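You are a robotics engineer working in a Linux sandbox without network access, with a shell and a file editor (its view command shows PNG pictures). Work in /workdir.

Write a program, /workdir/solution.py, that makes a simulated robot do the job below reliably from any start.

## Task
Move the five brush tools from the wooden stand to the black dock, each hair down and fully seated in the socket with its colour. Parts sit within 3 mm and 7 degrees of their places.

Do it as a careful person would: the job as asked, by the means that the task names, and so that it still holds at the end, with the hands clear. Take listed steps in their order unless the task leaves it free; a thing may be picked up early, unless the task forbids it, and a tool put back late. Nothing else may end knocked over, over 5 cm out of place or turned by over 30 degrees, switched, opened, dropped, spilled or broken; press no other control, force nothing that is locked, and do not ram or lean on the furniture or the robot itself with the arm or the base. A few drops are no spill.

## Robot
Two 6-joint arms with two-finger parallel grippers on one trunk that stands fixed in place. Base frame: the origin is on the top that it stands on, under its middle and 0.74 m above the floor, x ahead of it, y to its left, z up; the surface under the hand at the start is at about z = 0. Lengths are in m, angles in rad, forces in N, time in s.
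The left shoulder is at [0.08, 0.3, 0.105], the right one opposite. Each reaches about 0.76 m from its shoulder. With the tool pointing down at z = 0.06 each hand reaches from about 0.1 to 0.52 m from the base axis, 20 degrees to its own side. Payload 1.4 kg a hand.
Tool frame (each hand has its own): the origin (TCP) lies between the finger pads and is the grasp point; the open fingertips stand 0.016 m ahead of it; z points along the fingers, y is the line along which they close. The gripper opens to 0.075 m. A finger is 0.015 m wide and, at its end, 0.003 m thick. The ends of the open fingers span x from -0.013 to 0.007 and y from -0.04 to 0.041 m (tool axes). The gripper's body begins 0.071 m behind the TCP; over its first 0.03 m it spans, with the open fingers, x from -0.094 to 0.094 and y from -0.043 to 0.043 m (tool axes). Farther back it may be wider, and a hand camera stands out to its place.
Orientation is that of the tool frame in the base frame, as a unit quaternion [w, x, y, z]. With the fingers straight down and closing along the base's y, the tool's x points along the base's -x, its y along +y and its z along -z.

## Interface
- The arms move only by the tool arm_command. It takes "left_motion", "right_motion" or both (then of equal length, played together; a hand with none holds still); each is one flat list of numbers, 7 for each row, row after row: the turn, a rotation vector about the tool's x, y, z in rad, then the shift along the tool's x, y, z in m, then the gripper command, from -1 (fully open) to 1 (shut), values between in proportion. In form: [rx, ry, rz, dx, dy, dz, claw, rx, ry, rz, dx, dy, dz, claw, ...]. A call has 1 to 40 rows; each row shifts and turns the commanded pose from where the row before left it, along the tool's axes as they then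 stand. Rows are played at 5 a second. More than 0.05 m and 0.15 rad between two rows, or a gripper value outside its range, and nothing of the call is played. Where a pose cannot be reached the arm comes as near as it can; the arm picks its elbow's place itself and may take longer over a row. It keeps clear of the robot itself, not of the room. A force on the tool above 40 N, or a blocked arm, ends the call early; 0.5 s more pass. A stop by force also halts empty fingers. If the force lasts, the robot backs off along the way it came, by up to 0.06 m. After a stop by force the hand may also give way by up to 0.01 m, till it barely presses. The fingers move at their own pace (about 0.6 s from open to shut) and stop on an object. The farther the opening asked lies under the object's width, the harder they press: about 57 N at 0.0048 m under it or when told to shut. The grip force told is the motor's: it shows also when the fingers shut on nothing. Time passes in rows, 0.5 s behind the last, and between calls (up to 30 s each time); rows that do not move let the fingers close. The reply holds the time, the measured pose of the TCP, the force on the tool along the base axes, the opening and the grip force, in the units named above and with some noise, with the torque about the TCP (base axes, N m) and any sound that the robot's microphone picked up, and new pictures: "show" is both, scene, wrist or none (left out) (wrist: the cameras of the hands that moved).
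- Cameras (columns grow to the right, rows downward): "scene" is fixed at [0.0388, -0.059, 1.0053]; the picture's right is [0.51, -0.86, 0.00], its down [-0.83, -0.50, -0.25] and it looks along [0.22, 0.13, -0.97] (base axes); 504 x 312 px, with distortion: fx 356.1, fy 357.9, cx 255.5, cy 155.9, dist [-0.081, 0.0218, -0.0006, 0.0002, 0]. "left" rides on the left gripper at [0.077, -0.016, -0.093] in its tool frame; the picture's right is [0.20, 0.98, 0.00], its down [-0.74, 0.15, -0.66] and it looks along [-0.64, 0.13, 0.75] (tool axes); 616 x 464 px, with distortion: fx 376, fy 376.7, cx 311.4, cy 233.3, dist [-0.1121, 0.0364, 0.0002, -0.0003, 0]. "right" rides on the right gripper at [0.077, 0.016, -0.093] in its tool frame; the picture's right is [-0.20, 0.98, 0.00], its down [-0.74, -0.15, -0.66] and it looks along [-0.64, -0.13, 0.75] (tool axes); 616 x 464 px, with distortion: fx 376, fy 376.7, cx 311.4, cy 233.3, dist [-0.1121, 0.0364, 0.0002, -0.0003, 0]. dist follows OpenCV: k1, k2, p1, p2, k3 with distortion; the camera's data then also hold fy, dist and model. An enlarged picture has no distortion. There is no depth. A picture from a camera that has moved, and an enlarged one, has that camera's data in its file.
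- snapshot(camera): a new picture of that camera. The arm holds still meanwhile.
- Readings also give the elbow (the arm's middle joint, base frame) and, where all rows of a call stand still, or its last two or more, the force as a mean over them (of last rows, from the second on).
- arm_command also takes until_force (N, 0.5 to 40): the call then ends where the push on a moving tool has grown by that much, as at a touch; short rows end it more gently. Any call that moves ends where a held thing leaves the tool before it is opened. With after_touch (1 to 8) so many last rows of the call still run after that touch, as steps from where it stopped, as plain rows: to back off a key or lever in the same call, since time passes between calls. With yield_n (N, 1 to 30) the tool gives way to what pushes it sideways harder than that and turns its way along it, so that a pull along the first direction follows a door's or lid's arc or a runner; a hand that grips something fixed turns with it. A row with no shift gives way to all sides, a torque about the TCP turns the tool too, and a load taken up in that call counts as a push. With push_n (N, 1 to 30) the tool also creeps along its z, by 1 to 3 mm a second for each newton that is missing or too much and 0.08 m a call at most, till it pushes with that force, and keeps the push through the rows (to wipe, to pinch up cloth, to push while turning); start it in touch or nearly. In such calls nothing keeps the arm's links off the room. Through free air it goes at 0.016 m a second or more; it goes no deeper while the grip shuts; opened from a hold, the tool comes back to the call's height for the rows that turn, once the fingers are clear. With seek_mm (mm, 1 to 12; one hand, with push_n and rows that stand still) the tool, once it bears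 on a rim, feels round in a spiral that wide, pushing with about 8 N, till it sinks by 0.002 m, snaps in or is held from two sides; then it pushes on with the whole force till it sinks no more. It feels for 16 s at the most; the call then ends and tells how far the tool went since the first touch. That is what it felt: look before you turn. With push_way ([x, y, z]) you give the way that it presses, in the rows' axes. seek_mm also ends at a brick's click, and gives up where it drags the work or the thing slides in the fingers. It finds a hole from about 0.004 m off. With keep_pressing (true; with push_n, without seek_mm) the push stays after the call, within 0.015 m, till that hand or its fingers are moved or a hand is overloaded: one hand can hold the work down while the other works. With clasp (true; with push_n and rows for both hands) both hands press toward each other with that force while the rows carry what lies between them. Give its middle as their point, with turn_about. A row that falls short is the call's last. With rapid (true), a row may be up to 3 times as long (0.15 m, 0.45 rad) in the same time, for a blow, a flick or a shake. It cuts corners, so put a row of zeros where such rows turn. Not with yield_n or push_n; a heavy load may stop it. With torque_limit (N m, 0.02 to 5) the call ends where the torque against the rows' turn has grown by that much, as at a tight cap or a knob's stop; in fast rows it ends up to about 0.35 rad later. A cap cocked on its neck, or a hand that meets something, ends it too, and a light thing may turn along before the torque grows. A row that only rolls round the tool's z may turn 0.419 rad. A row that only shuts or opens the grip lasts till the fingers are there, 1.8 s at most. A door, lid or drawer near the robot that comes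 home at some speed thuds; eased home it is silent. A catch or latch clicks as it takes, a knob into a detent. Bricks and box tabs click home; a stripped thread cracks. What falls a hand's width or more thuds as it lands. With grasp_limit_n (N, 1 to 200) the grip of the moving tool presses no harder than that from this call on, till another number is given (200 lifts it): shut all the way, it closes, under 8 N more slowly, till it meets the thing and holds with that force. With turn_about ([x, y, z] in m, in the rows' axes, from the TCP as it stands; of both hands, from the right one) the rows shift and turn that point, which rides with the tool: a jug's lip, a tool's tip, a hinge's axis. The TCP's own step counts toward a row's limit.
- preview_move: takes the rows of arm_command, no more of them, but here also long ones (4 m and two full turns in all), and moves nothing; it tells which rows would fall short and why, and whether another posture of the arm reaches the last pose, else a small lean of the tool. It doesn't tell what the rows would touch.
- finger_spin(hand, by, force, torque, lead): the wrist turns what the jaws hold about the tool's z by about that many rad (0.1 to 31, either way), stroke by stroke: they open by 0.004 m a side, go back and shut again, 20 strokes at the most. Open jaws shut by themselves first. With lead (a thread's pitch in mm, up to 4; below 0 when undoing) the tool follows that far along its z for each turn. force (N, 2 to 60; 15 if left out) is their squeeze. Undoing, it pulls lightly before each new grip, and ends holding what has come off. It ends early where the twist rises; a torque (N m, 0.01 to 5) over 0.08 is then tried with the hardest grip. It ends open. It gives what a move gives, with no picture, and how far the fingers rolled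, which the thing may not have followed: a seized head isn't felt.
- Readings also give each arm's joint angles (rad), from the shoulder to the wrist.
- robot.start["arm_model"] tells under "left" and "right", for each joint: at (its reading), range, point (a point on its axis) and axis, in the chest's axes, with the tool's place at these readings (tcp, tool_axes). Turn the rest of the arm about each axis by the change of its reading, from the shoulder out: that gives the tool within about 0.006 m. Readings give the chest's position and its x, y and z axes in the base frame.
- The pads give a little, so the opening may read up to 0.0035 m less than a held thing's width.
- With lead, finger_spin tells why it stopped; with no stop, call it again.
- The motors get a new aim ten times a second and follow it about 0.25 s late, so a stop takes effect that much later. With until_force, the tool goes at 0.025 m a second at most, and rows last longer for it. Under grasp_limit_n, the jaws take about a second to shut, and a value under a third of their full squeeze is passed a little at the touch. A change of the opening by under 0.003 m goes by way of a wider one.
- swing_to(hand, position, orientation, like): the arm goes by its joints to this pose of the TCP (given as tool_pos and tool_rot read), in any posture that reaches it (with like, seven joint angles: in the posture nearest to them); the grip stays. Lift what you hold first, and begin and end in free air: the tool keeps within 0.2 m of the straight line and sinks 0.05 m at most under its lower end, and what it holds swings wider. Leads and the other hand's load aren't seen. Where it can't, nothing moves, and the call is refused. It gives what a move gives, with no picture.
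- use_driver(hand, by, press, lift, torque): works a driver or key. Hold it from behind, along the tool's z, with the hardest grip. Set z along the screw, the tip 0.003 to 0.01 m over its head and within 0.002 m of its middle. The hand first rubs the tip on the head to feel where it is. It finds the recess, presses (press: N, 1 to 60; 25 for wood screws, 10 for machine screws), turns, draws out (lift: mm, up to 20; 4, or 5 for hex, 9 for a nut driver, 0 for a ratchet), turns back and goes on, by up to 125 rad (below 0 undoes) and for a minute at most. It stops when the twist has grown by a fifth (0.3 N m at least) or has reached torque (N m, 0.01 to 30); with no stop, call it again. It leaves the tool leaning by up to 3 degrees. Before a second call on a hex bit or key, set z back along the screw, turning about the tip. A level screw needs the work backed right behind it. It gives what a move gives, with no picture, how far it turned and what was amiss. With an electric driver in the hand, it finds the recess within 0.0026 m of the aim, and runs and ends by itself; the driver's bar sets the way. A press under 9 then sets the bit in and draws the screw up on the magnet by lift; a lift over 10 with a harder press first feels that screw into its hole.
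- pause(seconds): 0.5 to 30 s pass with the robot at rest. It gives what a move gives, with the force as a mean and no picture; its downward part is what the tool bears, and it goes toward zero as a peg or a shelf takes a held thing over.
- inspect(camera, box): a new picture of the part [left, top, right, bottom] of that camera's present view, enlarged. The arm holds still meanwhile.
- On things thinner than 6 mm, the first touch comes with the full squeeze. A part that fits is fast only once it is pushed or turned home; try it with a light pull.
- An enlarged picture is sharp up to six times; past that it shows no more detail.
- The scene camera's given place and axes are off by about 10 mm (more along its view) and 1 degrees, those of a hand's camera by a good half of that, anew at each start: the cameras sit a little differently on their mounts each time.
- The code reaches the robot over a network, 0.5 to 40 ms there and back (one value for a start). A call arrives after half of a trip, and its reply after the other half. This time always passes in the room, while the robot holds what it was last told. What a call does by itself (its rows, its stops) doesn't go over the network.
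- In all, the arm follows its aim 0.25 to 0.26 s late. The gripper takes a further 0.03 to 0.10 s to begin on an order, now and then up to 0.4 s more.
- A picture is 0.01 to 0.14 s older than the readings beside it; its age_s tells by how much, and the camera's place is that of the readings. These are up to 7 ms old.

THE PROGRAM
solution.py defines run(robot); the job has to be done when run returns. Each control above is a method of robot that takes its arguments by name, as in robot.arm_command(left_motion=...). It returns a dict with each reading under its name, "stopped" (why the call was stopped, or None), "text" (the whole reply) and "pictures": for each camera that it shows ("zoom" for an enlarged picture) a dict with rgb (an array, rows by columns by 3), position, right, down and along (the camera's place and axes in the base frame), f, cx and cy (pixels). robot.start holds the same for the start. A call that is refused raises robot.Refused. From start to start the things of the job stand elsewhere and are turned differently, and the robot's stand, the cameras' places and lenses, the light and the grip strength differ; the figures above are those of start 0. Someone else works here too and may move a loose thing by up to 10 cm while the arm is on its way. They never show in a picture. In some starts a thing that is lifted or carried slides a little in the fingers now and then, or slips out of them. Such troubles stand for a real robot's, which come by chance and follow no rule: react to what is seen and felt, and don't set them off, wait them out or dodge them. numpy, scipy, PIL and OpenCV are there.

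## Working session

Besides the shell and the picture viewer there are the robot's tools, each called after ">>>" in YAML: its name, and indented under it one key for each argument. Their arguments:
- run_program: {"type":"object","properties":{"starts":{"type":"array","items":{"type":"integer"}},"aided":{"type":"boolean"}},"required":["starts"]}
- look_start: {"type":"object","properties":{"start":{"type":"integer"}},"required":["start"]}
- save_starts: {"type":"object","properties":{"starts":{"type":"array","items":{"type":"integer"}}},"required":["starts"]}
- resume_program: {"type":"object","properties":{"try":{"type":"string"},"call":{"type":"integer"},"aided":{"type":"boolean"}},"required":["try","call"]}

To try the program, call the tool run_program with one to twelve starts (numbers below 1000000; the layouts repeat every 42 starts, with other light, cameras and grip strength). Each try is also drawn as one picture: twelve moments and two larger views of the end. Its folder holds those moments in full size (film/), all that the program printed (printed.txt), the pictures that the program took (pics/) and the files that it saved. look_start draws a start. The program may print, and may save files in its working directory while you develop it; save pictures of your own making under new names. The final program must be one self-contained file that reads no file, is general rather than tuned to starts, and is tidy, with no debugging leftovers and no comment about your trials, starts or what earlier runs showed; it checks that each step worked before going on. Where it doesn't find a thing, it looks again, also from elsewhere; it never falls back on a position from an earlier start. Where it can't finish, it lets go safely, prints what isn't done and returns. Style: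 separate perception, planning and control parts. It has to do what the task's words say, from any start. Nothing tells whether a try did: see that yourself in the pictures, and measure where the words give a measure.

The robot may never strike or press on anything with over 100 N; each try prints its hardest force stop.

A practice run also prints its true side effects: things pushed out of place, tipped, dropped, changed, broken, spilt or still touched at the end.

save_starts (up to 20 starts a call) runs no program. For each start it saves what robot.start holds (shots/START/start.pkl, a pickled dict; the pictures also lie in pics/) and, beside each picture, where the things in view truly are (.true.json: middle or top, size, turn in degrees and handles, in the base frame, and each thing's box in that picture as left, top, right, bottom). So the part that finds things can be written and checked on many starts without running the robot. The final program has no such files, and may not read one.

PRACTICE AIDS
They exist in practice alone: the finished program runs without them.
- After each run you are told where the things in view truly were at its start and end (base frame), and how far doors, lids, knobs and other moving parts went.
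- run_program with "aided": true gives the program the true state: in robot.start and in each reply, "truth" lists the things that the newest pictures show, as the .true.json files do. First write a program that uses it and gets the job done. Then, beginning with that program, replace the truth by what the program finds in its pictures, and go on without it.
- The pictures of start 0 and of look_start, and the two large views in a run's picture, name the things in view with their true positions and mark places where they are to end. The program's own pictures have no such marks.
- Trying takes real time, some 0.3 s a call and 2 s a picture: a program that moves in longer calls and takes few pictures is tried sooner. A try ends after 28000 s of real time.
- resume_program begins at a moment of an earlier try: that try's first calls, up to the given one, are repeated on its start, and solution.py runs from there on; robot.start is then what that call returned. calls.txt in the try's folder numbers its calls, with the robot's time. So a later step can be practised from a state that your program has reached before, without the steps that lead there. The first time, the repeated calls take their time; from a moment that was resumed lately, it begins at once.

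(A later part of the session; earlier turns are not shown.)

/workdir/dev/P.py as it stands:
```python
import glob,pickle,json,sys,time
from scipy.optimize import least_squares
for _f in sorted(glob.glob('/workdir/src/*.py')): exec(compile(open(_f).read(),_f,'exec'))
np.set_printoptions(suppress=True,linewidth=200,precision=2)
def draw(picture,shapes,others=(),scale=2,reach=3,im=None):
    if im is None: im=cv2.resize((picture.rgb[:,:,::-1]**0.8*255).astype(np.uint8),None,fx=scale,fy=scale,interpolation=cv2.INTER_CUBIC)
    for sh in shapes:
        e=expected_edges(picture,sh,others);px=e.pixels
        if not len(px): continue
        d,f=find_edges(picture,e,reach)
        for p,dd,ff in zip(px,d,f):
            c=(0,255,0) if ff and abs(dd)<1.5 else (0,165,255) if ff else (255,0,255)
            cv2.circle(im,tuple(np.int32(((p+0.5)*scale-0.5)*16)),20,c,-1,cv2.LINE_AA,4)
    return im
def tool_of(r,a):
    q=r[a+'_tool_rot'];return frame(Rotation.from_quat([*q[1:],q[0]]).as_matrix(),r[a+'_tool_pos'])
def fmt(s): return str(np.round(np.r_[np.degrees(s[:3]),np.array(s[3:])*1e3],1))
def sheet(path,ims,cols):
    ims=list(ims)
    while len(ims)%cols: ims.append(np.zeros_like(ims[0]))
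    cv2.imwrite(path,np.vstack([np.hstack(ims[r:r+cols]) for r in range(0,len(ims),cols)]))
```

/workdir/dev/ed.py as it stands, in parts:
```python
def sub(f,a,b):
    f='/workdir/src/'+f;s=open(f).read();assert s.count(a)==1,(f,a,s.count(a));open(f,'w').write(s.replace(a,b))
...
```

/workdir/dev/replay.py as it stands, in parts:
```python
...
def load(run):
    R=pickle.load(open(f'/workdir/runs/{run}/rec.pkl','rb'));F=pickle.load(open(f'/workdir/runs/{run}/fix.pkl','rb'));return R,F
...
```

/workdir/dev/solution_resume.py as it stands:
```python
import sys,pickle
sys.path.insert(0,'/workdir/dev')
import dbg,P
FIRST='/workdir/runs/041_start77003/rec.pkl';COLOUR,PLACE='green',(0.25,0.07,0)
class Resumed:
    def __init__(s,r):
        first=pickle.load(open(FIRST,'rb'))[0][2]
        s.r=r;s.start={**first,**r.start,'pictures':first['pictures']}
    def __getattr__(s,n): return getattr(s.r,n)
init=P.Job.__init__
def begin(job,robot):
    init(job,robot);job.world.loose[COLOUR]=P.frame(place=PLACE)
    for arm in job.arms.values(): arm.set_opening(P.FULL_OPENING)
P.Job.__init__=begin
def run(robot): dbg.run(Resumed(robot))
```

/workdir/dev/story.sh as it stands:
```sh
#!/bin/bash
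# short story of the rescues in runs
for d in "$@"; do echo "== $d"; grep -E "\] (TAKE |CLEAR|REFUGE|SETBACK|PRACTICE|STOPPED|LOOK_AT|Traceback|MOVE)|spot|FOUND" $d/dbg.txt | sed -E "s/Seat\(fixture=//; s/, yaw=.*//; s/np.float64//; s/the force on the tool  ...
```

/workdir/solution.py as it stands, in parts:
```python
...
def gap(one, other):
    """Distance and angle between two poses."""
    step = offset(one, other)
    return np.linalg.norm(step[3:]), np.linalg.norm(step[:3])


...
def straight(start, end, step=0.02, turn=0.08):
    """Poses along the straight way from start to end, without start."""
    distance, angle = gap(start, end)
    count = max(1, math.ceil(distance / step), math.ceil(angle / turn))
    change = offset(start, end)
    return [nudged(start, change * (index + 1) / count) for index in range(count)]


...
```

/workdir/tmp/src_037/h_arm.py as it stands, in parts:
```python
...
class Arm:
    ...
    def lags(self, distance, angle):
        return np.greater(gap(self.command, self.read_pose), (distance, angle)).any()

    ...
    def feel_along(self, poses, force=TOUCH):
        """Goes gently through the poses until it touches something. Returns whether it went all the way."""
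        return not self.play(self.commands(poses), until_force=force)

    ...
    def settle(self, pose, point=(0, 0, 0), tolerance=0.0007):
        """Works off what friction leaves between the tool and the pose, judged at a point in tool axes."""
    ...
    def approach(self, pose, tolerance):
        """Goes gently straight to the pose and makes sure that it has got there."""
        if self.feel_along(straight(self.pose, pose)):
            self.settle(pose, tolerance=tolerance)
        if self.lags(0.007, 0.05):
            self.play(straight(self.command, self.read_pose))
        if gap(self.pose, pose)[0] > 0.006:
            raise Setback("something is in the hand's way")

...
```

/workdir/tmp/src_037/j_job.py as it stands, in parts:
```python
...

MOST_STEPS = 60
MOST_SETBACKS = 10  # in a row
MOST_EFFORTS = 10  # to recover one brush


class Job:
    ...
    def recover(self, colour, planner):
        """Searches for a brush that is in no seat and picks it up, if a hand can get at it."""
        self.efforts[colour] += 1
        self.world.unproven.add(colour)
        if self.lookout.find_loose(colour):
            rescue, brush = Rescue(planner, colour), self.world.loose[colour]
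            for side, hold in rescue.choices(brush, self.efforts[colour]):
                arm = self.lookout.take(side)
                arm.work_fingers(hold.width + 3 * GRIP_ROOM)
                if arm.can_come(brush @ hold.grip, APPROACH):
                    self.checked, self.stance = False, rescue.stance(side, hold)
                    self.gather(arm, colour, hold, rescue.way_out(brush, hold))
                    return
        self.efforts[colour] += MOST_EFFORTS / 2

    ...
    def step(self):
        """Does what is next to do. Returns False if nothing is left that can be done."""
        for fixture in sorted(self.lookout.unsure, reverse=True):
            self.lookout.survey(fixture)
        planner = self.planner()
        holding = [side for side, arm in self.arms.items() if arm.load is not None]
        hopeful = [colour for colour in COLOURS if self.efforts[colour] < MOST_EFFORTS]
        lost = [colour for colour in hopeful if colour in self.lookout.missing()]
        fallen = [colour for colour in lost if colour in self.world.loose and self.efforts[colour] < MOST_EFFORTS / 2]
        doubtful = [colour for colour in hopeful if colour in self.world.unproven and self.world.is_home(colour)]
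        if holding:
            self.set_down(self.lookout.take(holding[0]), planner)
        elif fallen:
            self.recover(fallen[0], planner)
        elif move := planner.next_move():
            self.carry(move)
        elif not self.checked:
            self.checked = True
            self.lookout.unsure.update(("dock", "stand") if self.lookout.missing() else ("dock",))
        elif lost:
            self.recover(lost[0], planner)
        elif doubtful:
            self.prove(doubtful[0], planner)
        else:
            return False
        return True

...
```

```bash
cat /tmp/bash_jobs.1000/45975edb9efa/stdout | cut -c1-170; cat /tmp/bash_jobs.1000/45975edb9efa/stderr; awk '{print $NF}' /tmp/res_old.txt | head -12 | tr '\n' ' '; echo; awk '{print $NF}' /tmp/res_new.txt | head -12 | tr '\n' ' '
```

```text
room by model 0.0017387891050153416
room by model 0.0014407610124369135
99
40 40
42
< 0 True (0.38,-0.17) gap 0.069 r ferrule t-90 c0.7 lay(0.25,-0.37) r deep t60 c0.1 >stand 1.4 
< 1 True (0.38,0.03) gap 0.034 r ferrule t-70 c1.5 lay(0.18,-0.21) r deep t70 c2.6 >stand 1.6 
> 0 True (0.38,-0.17) gap 0.069 r ferrule t-90 c0.7 lay(0.25,-0.41) r deep t60 c0.2 >stand 1.4 
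> 1 True (0.38,0.03) gap 0.034 r ferrule t-70 c1.7 lay(0.18,-0.21) r deep t70 c2.6 >stand 1.6 
< 5 True (0.22,-0.18) gap 0.038 r deep t100 c0.0 lay(0.21,-0.23) r deep t60 c0.2 >stand 1.4 
> 5 True (0.22,-0.18) gap 0.038 r deep t110 c0.1 lay(0.22,-0.33) r deep t60 c0.3 >stand 1.4 
< 9 True (0.56,0.09) gap 0.130 l deep t-60 c0.8 lay(0.21,-0.23) r deep t60 c0.2 >dock 0.7 
> 9 True (0.56,0.09) gap 0.130 l deep t-60 c0.9 lay(0.21,-0.23) r deep t60 c0.2 >dock 0.7 
< 12 True (0.21,-0.27) gap 0.051 r deep t100 c0.0 lay(0.22,0.09) l deep t50 c0.3 >dock 0.5 
< 13 True (0.29,0.17) gap 0.016 l deep t100 c0.5 lay(0.26,0.25) l deep t50 c0.3 >stand 1.2 
> 12 True (0.21,-0.27) gap 0.051 r deep t-100 c0.0 lay(0.22,-0.25) r deep t50 c0.3 >stand 1.8 
> 13 True (0.29,0.17) gap 0.016 l deep t-90 c1.1 lay(0.25,0.25) l deep t50 c0.2 >stand 1.2 
< 16 True (0.34,-0.11) gap 0.013 l deep t130 c2.4 lay(0.23,0.33) l deep t70 c0.3 >stand 1.6 
> 16 True (0.34,-0.11) gap 0.013 l ferrule t120 c2.6 lay(0.19,-0.25) r deep t60 c0.3 >stand 1.4 
< 19 True (0.50,0.09) gap 0.173 l deep t-60 c0.1 lay(0.29,0.37) l deep t60 c0.1 >dock 0.7 
> 19 True (0.50,0.09) gap 0.173 l deep t-50 c0.2 lay(0.29,0.37) l deep t60 c0.1 >dock 0.7 
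< 24 True (0.24,-0.09) gap 0.015 r deep t120 c0.2 lay(0.15,0.01) l deep t50 c0.2 >dock 0.5 
< 25 True (0.39,-0.14) gap 0.067 r deep t100 c0.9 lay(0.22,0.09) l deep t50 c0.3 >stand 1.2 
> 24 True (0.24,-0.09) gap 0.015 r deep t130 c0.3 lay(0.19,0.01) l deep t70 c0.1 >dock 0.9 
> 25 True (0.39,-0.14) gap 0.067 r deep t100 c1.0 lay(0.22,0.09) l deep t50 c0.3 >stand 1.2 
< 27 True (0.23,-0.27) gap 0.020 r deep t120 c0.1 lay(0.19,0.01) l deep t70 c0.1 >dock 0.9 
> 27 True (0.23,-0.27) gap 0.020 r deep t-130 c0.3 lay(0.18,-0.31) r deep t50 c0.5 >dock 0.5 
< 31 True (0.33,-0.35) gap 0.015 r ferrule t-110 c1.9 lay(0.09,0.12) l deep t-90 c0.0 lay(0.22,0.13) l deep t50 c0.2 >stand 1.2 
> 31 True (0.33,-0.35) gap 0.015 r ferrule t-110 c2.3 lay(0.09,0.12) l deep t-90 c0.0 lay(0.22,0.13) l deep t50 c0.2 >stand 1.2 
< 34 True (0.18,-0.22) gap 0.087 r deep t90 c0.0 lay(0.22,-0.39) r deep t60 c0.1 >dock 0.7 
> 34 True (0.18,-0.22) gap 0.087 r deep t100 c0.0 lay(0.21,-0.37) r deep t60 c0.2 >dock 0.7 
< 36 True (0.40,-0.03) gap 0.079 r deep t-70 c1.1 lay(0.17,0.23) l deep t70 c1.8 >stand 1.6 
< 37 True (0.35,0.11) gap 0.006 l ferrule t100 c3.2 lay(0.15,-0.01) r deep t70 c0.8 >dock 1.9 
> 36 True (0.40,-0.03) gap 0.079 r deep t-60 c1.2 lay(0.25,0.23) l deep t70 c2.0 >stand 1.6 
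> 37 True (0.35,0.11) gap 0.006 l ferrule t100 c3.3 lay(0.15,-0.01) r deep t70 c0.8 >dock 1.9 
3+3s 4+2s 3+1s 3+1s 3+2s 3+3s 3+3s 4+3s 3+3s 4+3s 3+3s 3+3s 
3+3s 4+3s 3+1s 3+1s 3+2s 3+2s 4+3s 3+3s 3+3s 3+3s 2+3s 4+3s 
```

```bash
cd /workdir/dev && cat > /tmp/e.py <<'EOF'
from ed import *
sub('j_job.py','''MOST_STEPS = 60
''','''MOST_STEPS = 80
''')
sub('j_job.py','''MOST_EFFORTS = 10  # to recover one brush
''','''MOST_EFFORTS = 15  # to recover one brush
PATIENCE = 5  # efforts after which the other brushes go first; a fruitless search counts as many
''')
sub('j_job.py','''self.efforts[colour] += MOST_EFFORTS / 2''','''self.efforts[colour] += PATIENCE''')
sub('j_job.py','''self.efforts[colour] < MOST_EFFORTS / 2]''','''self.efforts[colour] < PATIENCE]''')
EOF
python - < /tmp/e.py; cd ..; cp dev/solution_resume.py solution.py; sed -n '445,466p' runs/040_start77003/calls.txt | tr '\n' ';'
```

```text
445 965.4 s arm_command;446 966.8 s arm_command;447 967.5 s arm_command;448 973.2 s arm_command;449 973.9 s arm_command;450 975.2 s arm_command;451 976.0 s arm_command;452 980.9 s arm_command;453 987.8 s arm_command;454 987.8 s snapshot;455 989.5 s arm_command;456 989.5 s snapshot;457 992.8 s arm_command;458 992.9 s snapshot;459 997.8 s arm_command;460 1000.9 s arm_command;461 1000.9 s snapshot;462 1007.4 s arm_command;463 1007.4 s snapshot;464 1014.9 s arm_command;465 1021.9 s arm_command;466 1021.9 s snapshot;
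```

>>> resume_program:
  try: "040_start77003"
  call: 70
  aided: true

```text
start 77003: the program ran to its end; ended at 1018 s after 370 calls; force stops 0; side effects: none; picture: runs/047_start77003/film.png
truly, at the start (base frame, m): yellow brush tool middle [0.444, 0.204, 0.071], turned -80.0 degrees; blue brush tool middle [0.339, 0.13, 0.071], turned -165.0 degrees; red brush tool middle [0.413, 0.136, 0.071], turned -35.0 degrees; white brush tool middle [0.371, 0.197, 0.071], turned -135.0 degrees; green brush tool middle [0.381, 0.068, 0.071], turned -55.0 degrees; drying stand middle [0.384, 0.15, 0.041], turned -115.0 degrees; leaflet middle [0.666, -0.074, 0.133], turned -89.0 degrees
truly, at the end (base frame, m): yellow brush tool middle [0.325, -0.132, 0.071], turned -92.0 degrees; blue brush tool middle [0.325, -0.248, 0.071], turned 90.0 degrees; red brush tool middle [0.325, -0.074, 0.071], turned -90.0 degrees; white brush tool middle [0.325, -0.306, 0.071], turned 90.0 degrees; green brush tool middle [0.325, -0.19, 0.071], turned 90.0 degrees; drying stand middle [0.384, 0.15, 0.041], turned -115.0 degrees
Trying again: the arm cannot go that way
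Trying again: something is in the hand's way
Trying again: the green brush has slipped out of the fingers
Trying again: the blue brush has slipped out of the fingers
Trying again: the blue brush does not lie where it seemed to
All five brushes are seated in their sockets.
real 889 s setbacks 5
```

>>> resume_program:
  try: "040_start77003"
  call: 480
  aided: true

```text
start 77003: the program ran to its end; ended at 1030 s after 42 calls; force stops 0; side effects: none; picture: runs/048_start77003/film.png
truly, at the start (base frame, m): yellow brush tool middle [0.444, 0.204, 0.071], turned -80.0 degrees; blue brush tool middle [0.339, 0.13, 0.071], turned -165.0 degrees; red brush tool middle [0.413, 0.136, 0.071], turned -35.0 degrees; white brush tool middle [0.371, 0.197, 0.071], turned -135.0 degrees; green brush tool middle [0.381, 0.068, 0.071], turned -55.0 degrees; drying stand middle [0.384, 0.15, 0.041], turned -115.0 degrees; leaflet middle [0.666, -0.074, 0.133], turned -89.0 degrees
truly, at the end (base frame, m): yellow brush tool middle [0.325, -0.132, 0.071], turned -90.0 degrees; blue brush tool middle [0.325, -0.248, 0.071], turned 90.0 degrees; red brush tool middle [0.325, -0.074, 0.071], turned -90.0 degrees; white brush tool middle [0.325, -0.306, 0.071], turned 90.0 degrees; green brush tool middle [0.227, 0.111, 0.018], turned -60.0 degrees; drying stand middle [0.384, 0.15, 0.041], turned -115.0 degrees
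Trying again: the arm cannot go that way
Trying again: the arm cannot go that way
Trying again: the arm cannot go that way
Trying again: the arm cannot go that way
Trying again: the arm cannot go that way
Trying again: the arm cannot go that way
Trying again: the arm cannot go that way
Trying again: the arm cannot go that way
Trying again: the arm cannot go that way
Trying again: the arm cannot go that way
Not seated in the dock: red, yellow, green, blue, white
real 35 s setbacks 11
```

```bash
cd /workdir && cp tmp/solution_037.py solution.py; dev/story.sh runs/047* runs/048*
```

```text
== runs/047_start77003
(7 looks) 16 SETBACK in follow : the arm cannot go that way | (7 looks) 34 FOUND True ([0.227, 0.123, 0.014],  | 37 TAKE right (deep, -80, w 0.036 cost 0.10) | 44 SETBACK in gather : something is in the hands way | (3 looks) 52 FOUND True ([0.227, 0.122, 0.014],  | 54 TAKE left (deep, 120, w 0.036 cost 0.13) | 65 REFUGE (inf, None) | 65 CLEARING ([0.22, -0.211, 0.017],  | 66 STOPPED row 10 (left hand): the held thing left the tool | (11 looks) 96 FOUND True ([0.22, 0.041, 0.014],  | 100 TAKE right (deep, -90, w 0.036 cost 0.02) | 111 REFUGE (inf, None) | 111 CLEARING ([0.22, -0.211, 0.017],  | 113 STOPPED row 5 (right hand): force | (3 looks) 122 FOUND True ([0.224, -0.211, 0.014],  | 124 TAKE right (deep, 50, w 0.036 cost 0.23) | 130 STOPPED row 2 (right hand): force | 133 REFUGE (0.51, dock, index=2 | 154 MOVE (yellow, left, 0, 30, dock, 1) | 181 MOVE (white, left, 0, 20, dock, 0) | 207 MOVE (blue, right, 1, 40, dock, 3) | 221 STOPPED row 1 (right hand): the held thing left the tool | (12 looks) 250 FOUND True ([0.143, -0.257, 0.018],  | 253 TAKE left (ferrule, -122, w 0.014 cost 2.34) | 256 SETBACK in sight_loose : the blue brush does not lie where it seemed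 to | (4 looks) 266 FOUND True ([0.138, -0.258, 0.014],  | 268 TAKE right (ferrule, -103, w 0.021 cost 3.62) | 277 REFUGE (inf, None) | 277 CLEARING ([0.22, -0.389, 0.017],  | (3 looks) 288 FOUND True ([0.226, -0.384, 0.014],  | 290 TAKE right (deep, 60, w 0.036 cost 0.23) | 300 REFUGE (1.16, dock, index=3 | 314 MOVE (white, right, 1, 20, dock, 4) | 337 MOVE (red, left, 0, 25, dock, 0) | 366 MOVE None | (1 looks) 369 MOVE None | 
== runs/048_start77003
(1 looks) 1 SETBACK in follow : the arm cannot go that way | (1 looks) 5 SETBACK in follow : the arm cannot go that way | (1 looks) 9 SETBACK in follow : the arm cannot go that way | (1 looks) 13 SETBACK in follow : the arm cannot go that way | (1 looks) 17 SETBACK in follow : the arm cannot go that way | (1 looks) 21 SETBACK in follow : the arm cannot go that way | (1 looks) 25 SETBACK in follow : the arm cannot go that way | (1 looks) 29 SETBACK in follow : the arm cannot go that way | (1 looks) 33 SETBACK in follow : the arm cannot go that way | (1 looks) 37 SETBACK in follow : the arm cannot go that way | 41 SETBACK in follow : the arm cannot go that way | 
```

```bash
cd /workdir && head -14 runs/048*/dbg.txt | cut -c1-200; cd dev; cat > t44.py <<'EOF'
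from P import *
R=pickle.load(open(glob.glob('/workdir/runs/%s*/rec.pkl'%sys.argv[1])[0],'rb'))
for n in map(int,sys.argv[2:]):
    name,k,r=R[n];print(n,name,{a:(len(b)//7 if isinstance(b,list) else b) for a,b in k.items()})
    for l in r['text'].split('\n'):
        if not any(w in l for w in('chest','torque','grip_force','picture','allow','elbow','wrist_force','tool_rot')): print('    ',l[:330])
EOF
python t44.py 048 0 1; python t44.py 047 15 16; grep -E "^\[4[1-4] " ../runs/047*/dbg.txt | cut -c1-170
```

```text
[0 0] SURVEY stand
[0 0] LOOK_AT left 0
[1 991]     play r 33 z 0.1486 lag [0. 0. 0. 0. 0. 0.] [0.9, 0.8, -1.3] 0.075 
[1 991] SETBACK in follow : the arm cannot go that way
[1 991] TAKE_BACK
[1 991]     play l 0 z 0.1857 lag [0. 0. 0. 0. 0. 0.] [3.1, 2.1, 0.8] 0.075 {'until_force': 30.0}
[2 992]     play r 3 z 0.1489 lag [0. 0. 0. 0. 0. 0.] [0.9, -2.1, -3.0] 0.075 {'until_force': 30.0}
[3 993]     play r 3 z 0.1489 lag [0. 0. 0. 0. 0. 0.] [1.6, -2.7, -2.4] 0.075 {'until_force': 30.0}
[4 994]     play r 3 z 0.1489 lag [0. 0. 0. 0. 0. 0.] [0.9, -1.2, -3.0] 0.075 {'until_force': 30.0}
[4 994] SURVEY stand
[4 994] LOOK_AT left 0
[5 994]     play r 33 z 0.1490 lag [0. 0. 0. 0. 0. 0.] [0.5, -1.6, -2.4] 0.075 
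[5 994] SETBACK in follow : the arm cannot go that way
[5 994] TAKE_BACK
0 start {}
     t: 989.8
     left_tool_pos: [0.2589, 0.2511, 0.1857]
     left_mean force: [3.35, 2.11, 0.56]
     left_opening: 0.075
     left_joint angles: [1.049, -0.88, 0.0, 2.478, 1.087, 2.864, 1.765]
     right_tool_pos: [0.2065, 0.0814, 0.1367]
     right_mean force: [0.01, -0.23, 0.13]
     right_opening: 0.0649
     right_joint angles: [1.271, 0.473, 0.0, 1.185, 1.253, 1.597, -0.55]
1 arm_command {'right_motion': 33}
     t: 991.3
     left_tool_pos: [0.2605, 0.2487, 0.1875]
     left_opening: 0.075
     left_joint angles: [1.049, -0.881, 0.0, 2.478, 1.068, 2.864, 1.765]
     right_tool_pos: [0.2074, 0.0781, 0.1486]
     right_opening: 0.075
     right_joint angles: [1.271, 0.483, 0.0, 1.122, 1.318, 1.604, -0.553]
     right hand out of reach, approached as far as the arm can: row 1 (row 1: the arm would meet the other arm; short by 0.012 m and 0.0 rad)
15 snapshot {'camera': 'right'}
     taken
16 arm_command {'right_motion': 20}
     t: 217.2
     left_tool_pos: [0.1958, 0.4231, 0.2457]
     left_opening: 0.075
     left_joint angles: [-0.733, -0.394, 0.0, 1.639, 1.503, 1.578, 0.014]
     right_tool_pos: [0.1976, -0.2974, 0.2463]
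     right_opening: 0.075
     right_joint angles: [-0.819, -0.794, 0.0, 1.934, 1.513, 1.04, 0.499]
     right hand out of reach, approached as far as the arm can: row 9 (row 9: joint 4 at its end (1 is at the shoulder); short by 0.006 m and 0.017 rad)
[41 288]     play r 3 z 0.0647 lag [ 0.2 -0.3 -1.2 -4.5  3.3  4.8] [0.8, 0.7, -0.3] 0.048 {'until_force': 15.0}
[42 289]     play r 1 z 0.0621 lag [ 0.4 -0.1 -1.1 -4.6  4.1  5.5] [0.2, 2.2, -0.1] 0.048 
[43 290]     play r 1 z 0.0593 lag [ 0.4  0.1 -1.1 -4.8  3.   4.3] [1.0, 1.8, 0.4] 0.048 
[43 290]   settled [-0.7 -0.5 -0.5] 0.3
[44 290]     play r 1 z 0.0644 lag [ 0.3 -0.1 -0.9 -4.   3.   5. ] [-0.6, 0.2, -1.1] 0.048 
[44 290] SETBACK in gather : something is in the hand's way
[44 290] TAKE_BACK
[44 290]     play l 0 z 0.2490 lag [ 0.2  0.3 -0.2  0.2  2.5 -0.9] [-0.3, -1.5, -0.2] 0.075 {'until_force': 30.0}
```

```bash
cd /workdir/dev && cat > /tmp/e.py <<'EOF'
from ed import *
sub('h_arm.py','''        if self.feel_along(straight(self.pose, pose)):
            self.settle(pose, tolerance=tolerance)
        if self.lags(0.007, 0.05):
''','''        free_lag = gap(self.command, self.read_pose)[0]
        if self.feel_along(straight(self.pose, pose)):
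            self.settle(pose, tolerance=tolerance)
        if self.lags(max(0.007, free_lag + 0.004), 0.05):
''')
EOF
python - < /tmp/e.py; cat solution_rescue.py; cat exp_rescue.py | head -40; cp solution_rescue.py ../solution.py
```

```text
import sys
sys.path.insert(0,'/workdir/dev')
from exp_rescue import run
"""Practice only: the full job, with each brush let go once somewhere along its first carry."""
import dbg,P
from P import *
DONE=set();thread=P.Job.thread;COUNT=2
def dropping(job,arm,seat):
    w=job.world
    if arm.colour not in DONE and len(DONE)<COUNT:
        DONE.add(arm.colour);rng=np.random.default_rng(int(abs(w.state[24])*1e6))
        if len(DONE)>1 or rng.random()<0.7:
            end=before_seat(arm.kinematics,w.seat_pose(seat),inverse(arm.load),HOVER+0.004,w.boxes(seat.fixture))
            start,arm.correction=arm.pose,np.eye(4);way=air_way(arm.kinematics,start,end,arm.tip,*arm.spheres())
            arm.follow(way[:rng.integers(1,len(way)+1)]);dbg.log('PRACTICE DROP',arm.colour);arm.work_fingers(0.05);arm.work_fingers(0)
    thread(job,arm,seat)
P.Job.thread=dropping
run=dbg.run
```

>>> run_program:
  starts: [19,22,18,17,8,33]
  aided: true

```text
start 19: the program ran to its end; ended at 864 s after 375 calls; force stops 0; side effects: none; picture: runs/049_start19/film.png
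truly, at the start (base frame, m): yellow brush tool middle [0.187, 0.181, 0.071], turned -28.0 degrees; blue brush tool middle [0.181, 0.052, 0.071], turned -113.0 degrees; red brush tool middle [0.221, 0.114, 0.071], turned 17.0 degrees; white brush tool middle [0.147, 0.119, 0.071], turned -83.0 degrees; green brush tool middle [0.255, 0.047, 0.071], turned -3.0 degrees; leaflet middle [0.515, -0.18, 0.133], turned -92.0 degrees; drying stand middle [0.193, 0.1, 0.041], turned -63.0 degrees
truly, at the end (base frame, m): yellow brush tool middle [0.275, -0.182, 0.071], turned 90.0 degrees; blue brush tool middle [0.275, -0.298, 0.071], turned 90.0 degrees; red brush tool middle [0.275, -0.124, 0.071], turned -90.0 degrees; white brush tool middle [0.275, -0.356, 0.071], turned 90.0 degrees; green brush tool middle [0.275, -0.24, 0.071], turned -90.0 degrees; drying stand middle [0.193, 0.1, 0.041], turned -63.0 degrees; leaflet middle [0.515, -0.18, 0.133], turned -92.0 degrees
Trying again: the yellow brush has slipped out of the fingers
Trying again: something is in the hand's way
Trying again: the dock is not where it was
Trying again: the white brush has slipped out of the fingers
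Trying again: the green brush has slipped out of the fingers
All five brushes are seated in their sockets.
real 979 s setbacks 5

start 22: the program ran to its end; ended at 1774 s after 689 calls; force stops 0; side effects: none; picture: runs/049_start22/film.png
truly, at the start (base frame, m): yellow brush tool middle [0.376, 0.252, 0.071], turned -78.0 degrees; blue brush tool middle [0.273, 0.174, 0.071], turned -163.0 degrees; red brush tool middle [0.347, 0.184, 0.071], turned -33.0 degrees; white brush tool middle [0.303, 0.243, 0.071], turned -133.0 degrees; green brush tool middle [0.317, 0.115, 0.071], turned -53.0 degrees; drying stand middle [0.317, 0.196, 0.041], turned -113.0 degrees; leaflet middle [0.558, -0.161, 0.133], turned -93.0 degrees
truly, at the end (base frame, m): yellow brush tool middle [0.327, -0.159, 0.022], turned 8.0 degrees; blue brush tool middle [0.325, -0.248, 0.071], turned 90.0 degrees; red brush tool middle [0.325, -0.074, 0.071], turned -90.0 degrees; white brush tool middle [0.325, -0.306, 0.071], turned -90.0 degrees; green brush tool middle [0.325, -0.19, 0.071], turned -89.0 degrees; drying stand middle [0.317, 0.196, 0.041], turned -113.0 degrees
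Trying again: the yellow brush has slipped out of the fingers
Trying again: the yellow brush has slipped out of the fingers
Trying again: the yellow brush has slipped out of the fingers
Trying again: the green brush has slipped out of the fingers
Trying again: the blue brush has slipped out of the fingers
Trying again: the dock is not where it was
Trying again: the blue brush has slipped out of the fingers
Trying again: the blue brush has slipped out of the fingers
Not seated in the dock: yellow
real 1763 s setbacks 8

start 18: the program ran to its end; ended at 888 s after 331 calls; force stops 0; side effects: none; picture: runs/049_start18/film.png
truly, at the start (base frame, m): yellow brush tool middle [0.302, 0.123, 0.071], turned -73.0 degrees; blue brush tool middle [0.207, 0.036, 0.071], turned -158.0 degrees; red brush tool middle [0.279, 0.052, 0.071], turned -28.0 degrees; white brush tool middle [0.23, 0.107, 0.071], turned -128.0 degrees; green brush tool middle [0.256, -0.02, 0.071], turned -48.0 degrees; leaflet middle [0.597, -0.26, 0.133], turned -88.0 degrees; drying stand middle [0.249, 0.062, 0.041], turned -108.0 degrees
truly, at the end (base frame, m): yellow brush tool middle [0.325, -0.232, 0.071], turned -91.0 degrees; blue brush tool middle [0.325, -0.348, 0.071], turned 91.0 degrees; red brush tool middle [0.325, -0.174, 0.071], turned 90.0 degrees; white brush tool middle [0.325, -0.406, 0.071], turned 90.0 degrees; green brush tool middle [0.325, -0.29, 0.071], turned -90.0 degrees; drying stand middle [0.249, 0.062, 0.041], turned -108.0 degrees
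Trying again: the red brush has slipped out of the fingers
Trying again: something is in the hand's way
Trying again: the red brush has slipped out of the fingers
Trying again: the red brush has slipped out of the fingers
All five brushes are seated in their sockets.
real 1014 s setbacks 4

start 17: the program ran to its end; ended at 557 s after 279 calls; force stops 0; side effects: none; picture: runs/049_start17/film.png
truly, at the start (base frame, m): yellow brush tool middle [0.444, 0.204, 0.071], turned -80.0 degrees; blue brush tool middle [0.339, 0.13, 0.071], turned -165.0 degrees; red brush tool middle [0.413, 0.136, 0.071], turned -35.0 degrees; white brush tool middle [0.371, 0.197, 0.071], turned -135.0 degrees; green brush tool middle [0.381, 0.068, 0.071], turned -55.0 degrees; drying stand middle [0.384, 0.15, 0.041], turned -115.0 degrees; leaflet middle [0.666, -0.074, 0.133], turned -89.0 degrees
truly, at the end (base frame, m): yellow brush tool middle [0.325, -0.132, 0.071], turned 90.0 degrees; blue brush tool middle [0.325, -0.248, 0.071], turned 90.0 degrees; red brush tool middle [0.325, -0.074, 0.071], turned -90.0 degrees; white brush tool middle [0.325, -0.306, 0.071], turned -90.0 degrees; green brush tool middle [0.325, -0.19, 0.071], turned -90.0 degrees; drying stand middle [0.384, 0.15, 0.041], turned -115.0 degrees
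Trying again: the yellow brush has slipped out of the fingers
Trying again: the red brush has slipped out of the fingers
Trying again: something is in the hand's way
All five brushes are seated in their sockets.
real 584 s setbacks 3

start 8: the program ran to its end; ended at 715 s after 324 calls; force stops 0; side effects: none; picture: runs/049_start8/film.png
truly, at the start (base frame, m): yellow brush tool middle [0.272, 0.069, 0.071], turned -92.0 degrees; blue brush tool middle [0.153, 0.018, 0.071], turned -177.0 degrees; red brush tool middle [0.227, 0.009, 0.071], turned -47.0 degrees; white brush tool middle [0.198, 0.078, 0.071], turned -147.0 degrees; green brush tool middle [0.182, -0.051, 0.071], turned -67.0 degrees; leaflet middle [0.542, -0.001, 0.133], turned -92.0 degrees; drying stand middle [0.201, 0.029, 0.041], turned -127.0 degrees
truly, at the end (base frame, m): yellow brush tool middle [0.325, -0.132, 0.071], turned -90.0 degrees; blue brush tool middle [0.325, -0.248, 0.071], turned 90.0 degrees; red brush tool middle [0.325, -0.074, 0.071], turned 91.0 degrees; white brush tool middle [0.325, -0.306, 0.071], turned 89.0 degrees; green brush tool middle [0.325, -0.19, 0.071], turned -90.0 degrees; drying stand middle [0.201, 0.029, 0.041], turned -127.0 degrees
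Trying again: the yellow brush has slipped out of the fingers
Trying again: the red brush has slipped out of the fingers
All five brushes are seated in their sockets.
real 789 s setbacks 2

start 33: the program ran to its end; ended at 1004 s after 408 calls; force stops 4, the hardest at 49 N; side effects: none; picture: runs/049_start33/film.png
truly, at the start (base frame, m): blue brush tool middle [0.164, 0.015, 0.071], turned -179.0 degrees; red brush tool middle [0.238, 0.005, 0.071], turned -49.0 degrees; white brush tool middle [0.211, 0.074, 0.071], turned -149.0 degrees; green brush tool middle [0.191, -0.054, 0.071], turned -69.0 degrees; leaflet middle [0.648, -0.229, 0.133], turned -106.0 degrees; drying stand middle [0.213, 0.025, 0.041], turned -129.0 degrees
truly, at the end (base frame, m): yellow brush tool middle [0.325, -0.182, 0.071], turned -90.0 degrees; blue brush tool middle [0.325, -0.298, 0.071], turned 90.0 degrees; red brush tool middle [0.325, -0.124, 0.071], turned -89.0 degrees; white brush tool middle [0.325, -0.356, 0.071], turned 90.0 degrees; green brush tool middle [0.325, -0.24, 0.071], turned -90.0 degrees
Trying again: the yellow brush has slipped out of the fingers
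Trying again: the stand is not where it was
Trying again: the red brush has slipped out of the fingers
All five brushes are seated in their sockets.
real 1111 s setbacks 3
```

```bash
cd /workdir && cp tmp/solution_037.py solution.py
```

```text
(no output)
```

```bash
cd /workdir; ls; ls runs | tail -15; dev/story.sh runs/049_start33 | tail -80
```

```text
dev
pics
runs
shots
solution.py
src
start0
tmp
040_start900050
041_start77003
042_start77003
043_start77003
044_start77003
045_start0
046_start0
047_start77003
048_start77003
049_start17
049_start18
049_start19
049_start22
049_start33
049_start8
== runs/049_start33
(4 looks) 11 MOVE (yellow, right, 0, 20, dock, 1) | 22 DROP yellow | (8 looks) 47 FOUND True ([0.239, -0.226, 0.018],  | 49 TAKE right (deep, 90, w 0.028 cost 0.00) | 58 REFUGE (inf, None) | 58 CLEARING ([0.22, -0.389, 0.021],  | (3 looks) 70 FOUND True ([0.218, -0.387, 0.018],  | 72 TAKE right (deep, 60, w 0.028 cost 0.13) | 83 REFUGE (1.36, stand, index=0 | 94 SETBACK in sight : the stand is not where it was | (1 looks) 101 REFUGE (1.93, stand, index=0 | 113 STOPPED row 5 (right hand): force | 120 STOPPED row 4 (right hand): the force on the tool passed its limit at 46 N (the readings are from after the stop) | 127 STOPPED row 4 (right hand): the force on the tool passed its limit at 48 N (the readings are from after the stop) | 134 STOPPED row 4 (right hand): the force on the tool passed its limit at 48 N (the readings are from after the stop) | 141 STOPPED row 4 (right hand): the force on the tool passed its limit at 49 N (the readings are from after the stop) | 145 MOVE (red, right, 0, 20, dock, 0) | 158 DROP red | (33 looks) 252 FOUND True ([0.133, -0.393, 0.014],  | 254 TAKE right (ferrule, -100, w 0.007 cost 2.07) | 264 REFUGE (inf, None) | 264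 CLEARING ([0.22, -0.291, 0.017],  | (3 looks) 276 FOUND True ([0.221, -0.305, 0.014],  | 278 TAKE right (deep, 50, w 0.036 cost 0.40) | 289 REFUGE (0.51, dock, index=0 | 305 MOVE (yellow, right, 1, 20, dock, 1) | 329 MOVE (green, right, 0, 20, dock, 2) | 350 STOPPED row 4 (right hand): force | 361 MOVE (white, right, 1, 20, dock, 4) | 386 MOVE (blue, right, 1, 20, dock, 3) | 405 MOVE None | (1 looks) 407 MOVE None | 
```

```bash
cd /workdir; wc -l src/* solution.py; diff -r src tmp/src_037
```

```text
    13 src/0_head.py
   202 src/a_geometry.py
   220 src/b_shapes.py
   240 src/c_vision.py
    95 src/d_finding.py
   124 src/d_lost.py
   124 src/e_world.py
   158 src/f_planning.py
   116 src/f_rescue.py
   141 src/g_paths.py
   242 src/h_arm.py
   191 src/i_lookout.py
   229 src/j_job.py
  2112 solution.py
  4207 total
diff -r src/b_shapes.py tmp/src_037/b_shapes.py
38,40d37
< # The finger's back, which sweeps out like a sail where the hand's camera cannot see it; y is its thickness.
< FINGER_BACK = np.array([(-0.0075, 0.002, 0.0134), (-0.045, 0.011, -0.031), (-0.06, 0.015, -0.04),
<                         (-0.087, 0.02, -0.051), (-0.089, 0.02, -0.066)])
215,218c212,214
<     for line in (np.vstack([FINGER_OUTLINE[1:], FINGER_ROOT[:2]]), FINGER_BACK, FINGER_BACK * (1, 0, 1)):
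<         for start, end in zip(line, line[1:]):
<             points = np.linspace(start, end, math.ceil(math.dist(start, end) / 0.01), False)
<             spheres += [(x, side * (y + opening / 2), z, 0.0025) for x, y, z in points for side in (-1, 1)]
---
>     for side in (-1, 1):
>         corners = finger_corners(side, opening)
>         spheres += [(*point, 0.0025) for pair in zip(corners, corners[1:]) for point in np.linspace(*pair, 3, False)]
diff -r src/f_rescue.py tmp/src_037/f_rescue.py
51c51
<         return self.colour, side, hold.kind, round(tilt_of(hold.grip) / 0.6)
---
>         return self.colour, side, hold.kind, *np.round(hold.grip[:3, 2])
diff -r src/h_arm.py tmp/src_037/h_arm.py
190d189
<         free_lag = gap(self.command, self.read_pose)[0]
193c192
<         if self.lags(max(0.007, free_lag + 0.004), 0.05):
---
>         if self.lags(0.007, 0.05):
diff -r src/j_job.py tmp/src_037/j_job.py
3c3
< MOST_STEPS = 80
---
> MOST_STEPS = 60
5,6c5
< MOST_EFFORTS = 15  # to recover one brush
< PATIENCE = 5  # efforts after which the other brushes go first; a fruitless search counts as many
---
> MOST_EFFORTS = 10  # to recover one brush
141c140
<         self.efforts[colour] += PATIENCE
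---
>         self.efforts[colour] += MOST_EFFORTS / 2
173c172
<         fallen = [colour for colour in lost if colour in self.world.loose and self.efforts[colour] < PATIENCE]
---
>         fallen = [colour for colour in lost if colour in self.world.loose and self.efforts[colour] < MOST_EFFORTS / 2]
```

```bash
cd /workdir; cat runs/049_start33/printed.txt | sed -n 1,200p | cut -c1-260 | head -150; ls runs/049_start33 runs/049_start33/pics | head -50
```

```text
Trying again: the yellow brush has slipped out of the fingers
Trying again: the stand is not where it was
Trying again: the red brush has slipped out of the fingers
All five brushes are seated in their sockets.
real 1111 s setbacks 3
runs/049_start33:
calls.txt
dbg.txt
film
film.png
fix.pkl
held.pkl
o005.jpg
o011.jpg
o013.jpg
o017.jpg
o030.jpg
o032.jpg
o034.jpg
o037.jpg
o045.jpg
o047.jpg
o052.jpg
o054.jpg
o068.jpg
o070.jpg
o076.jpg
o079.jpg
o085.jpg
o089.jpg
o094.jpg
o099.jpg
o103.jpg
o107.jpg
o114.jpg
o121.jpg
o128.jpg
o135.jpg
o145.jpg
o147.jpg
o151.jpg
o166.jpg
o168.jpg
o170.jpg
o173.jpg
o184.jpg
o187.jpg
o190.jpg
o250.jpg
o252.jpg
o257.jpg
o259.jpg
o274.jpg
o276.jpg
o281.jpg
```

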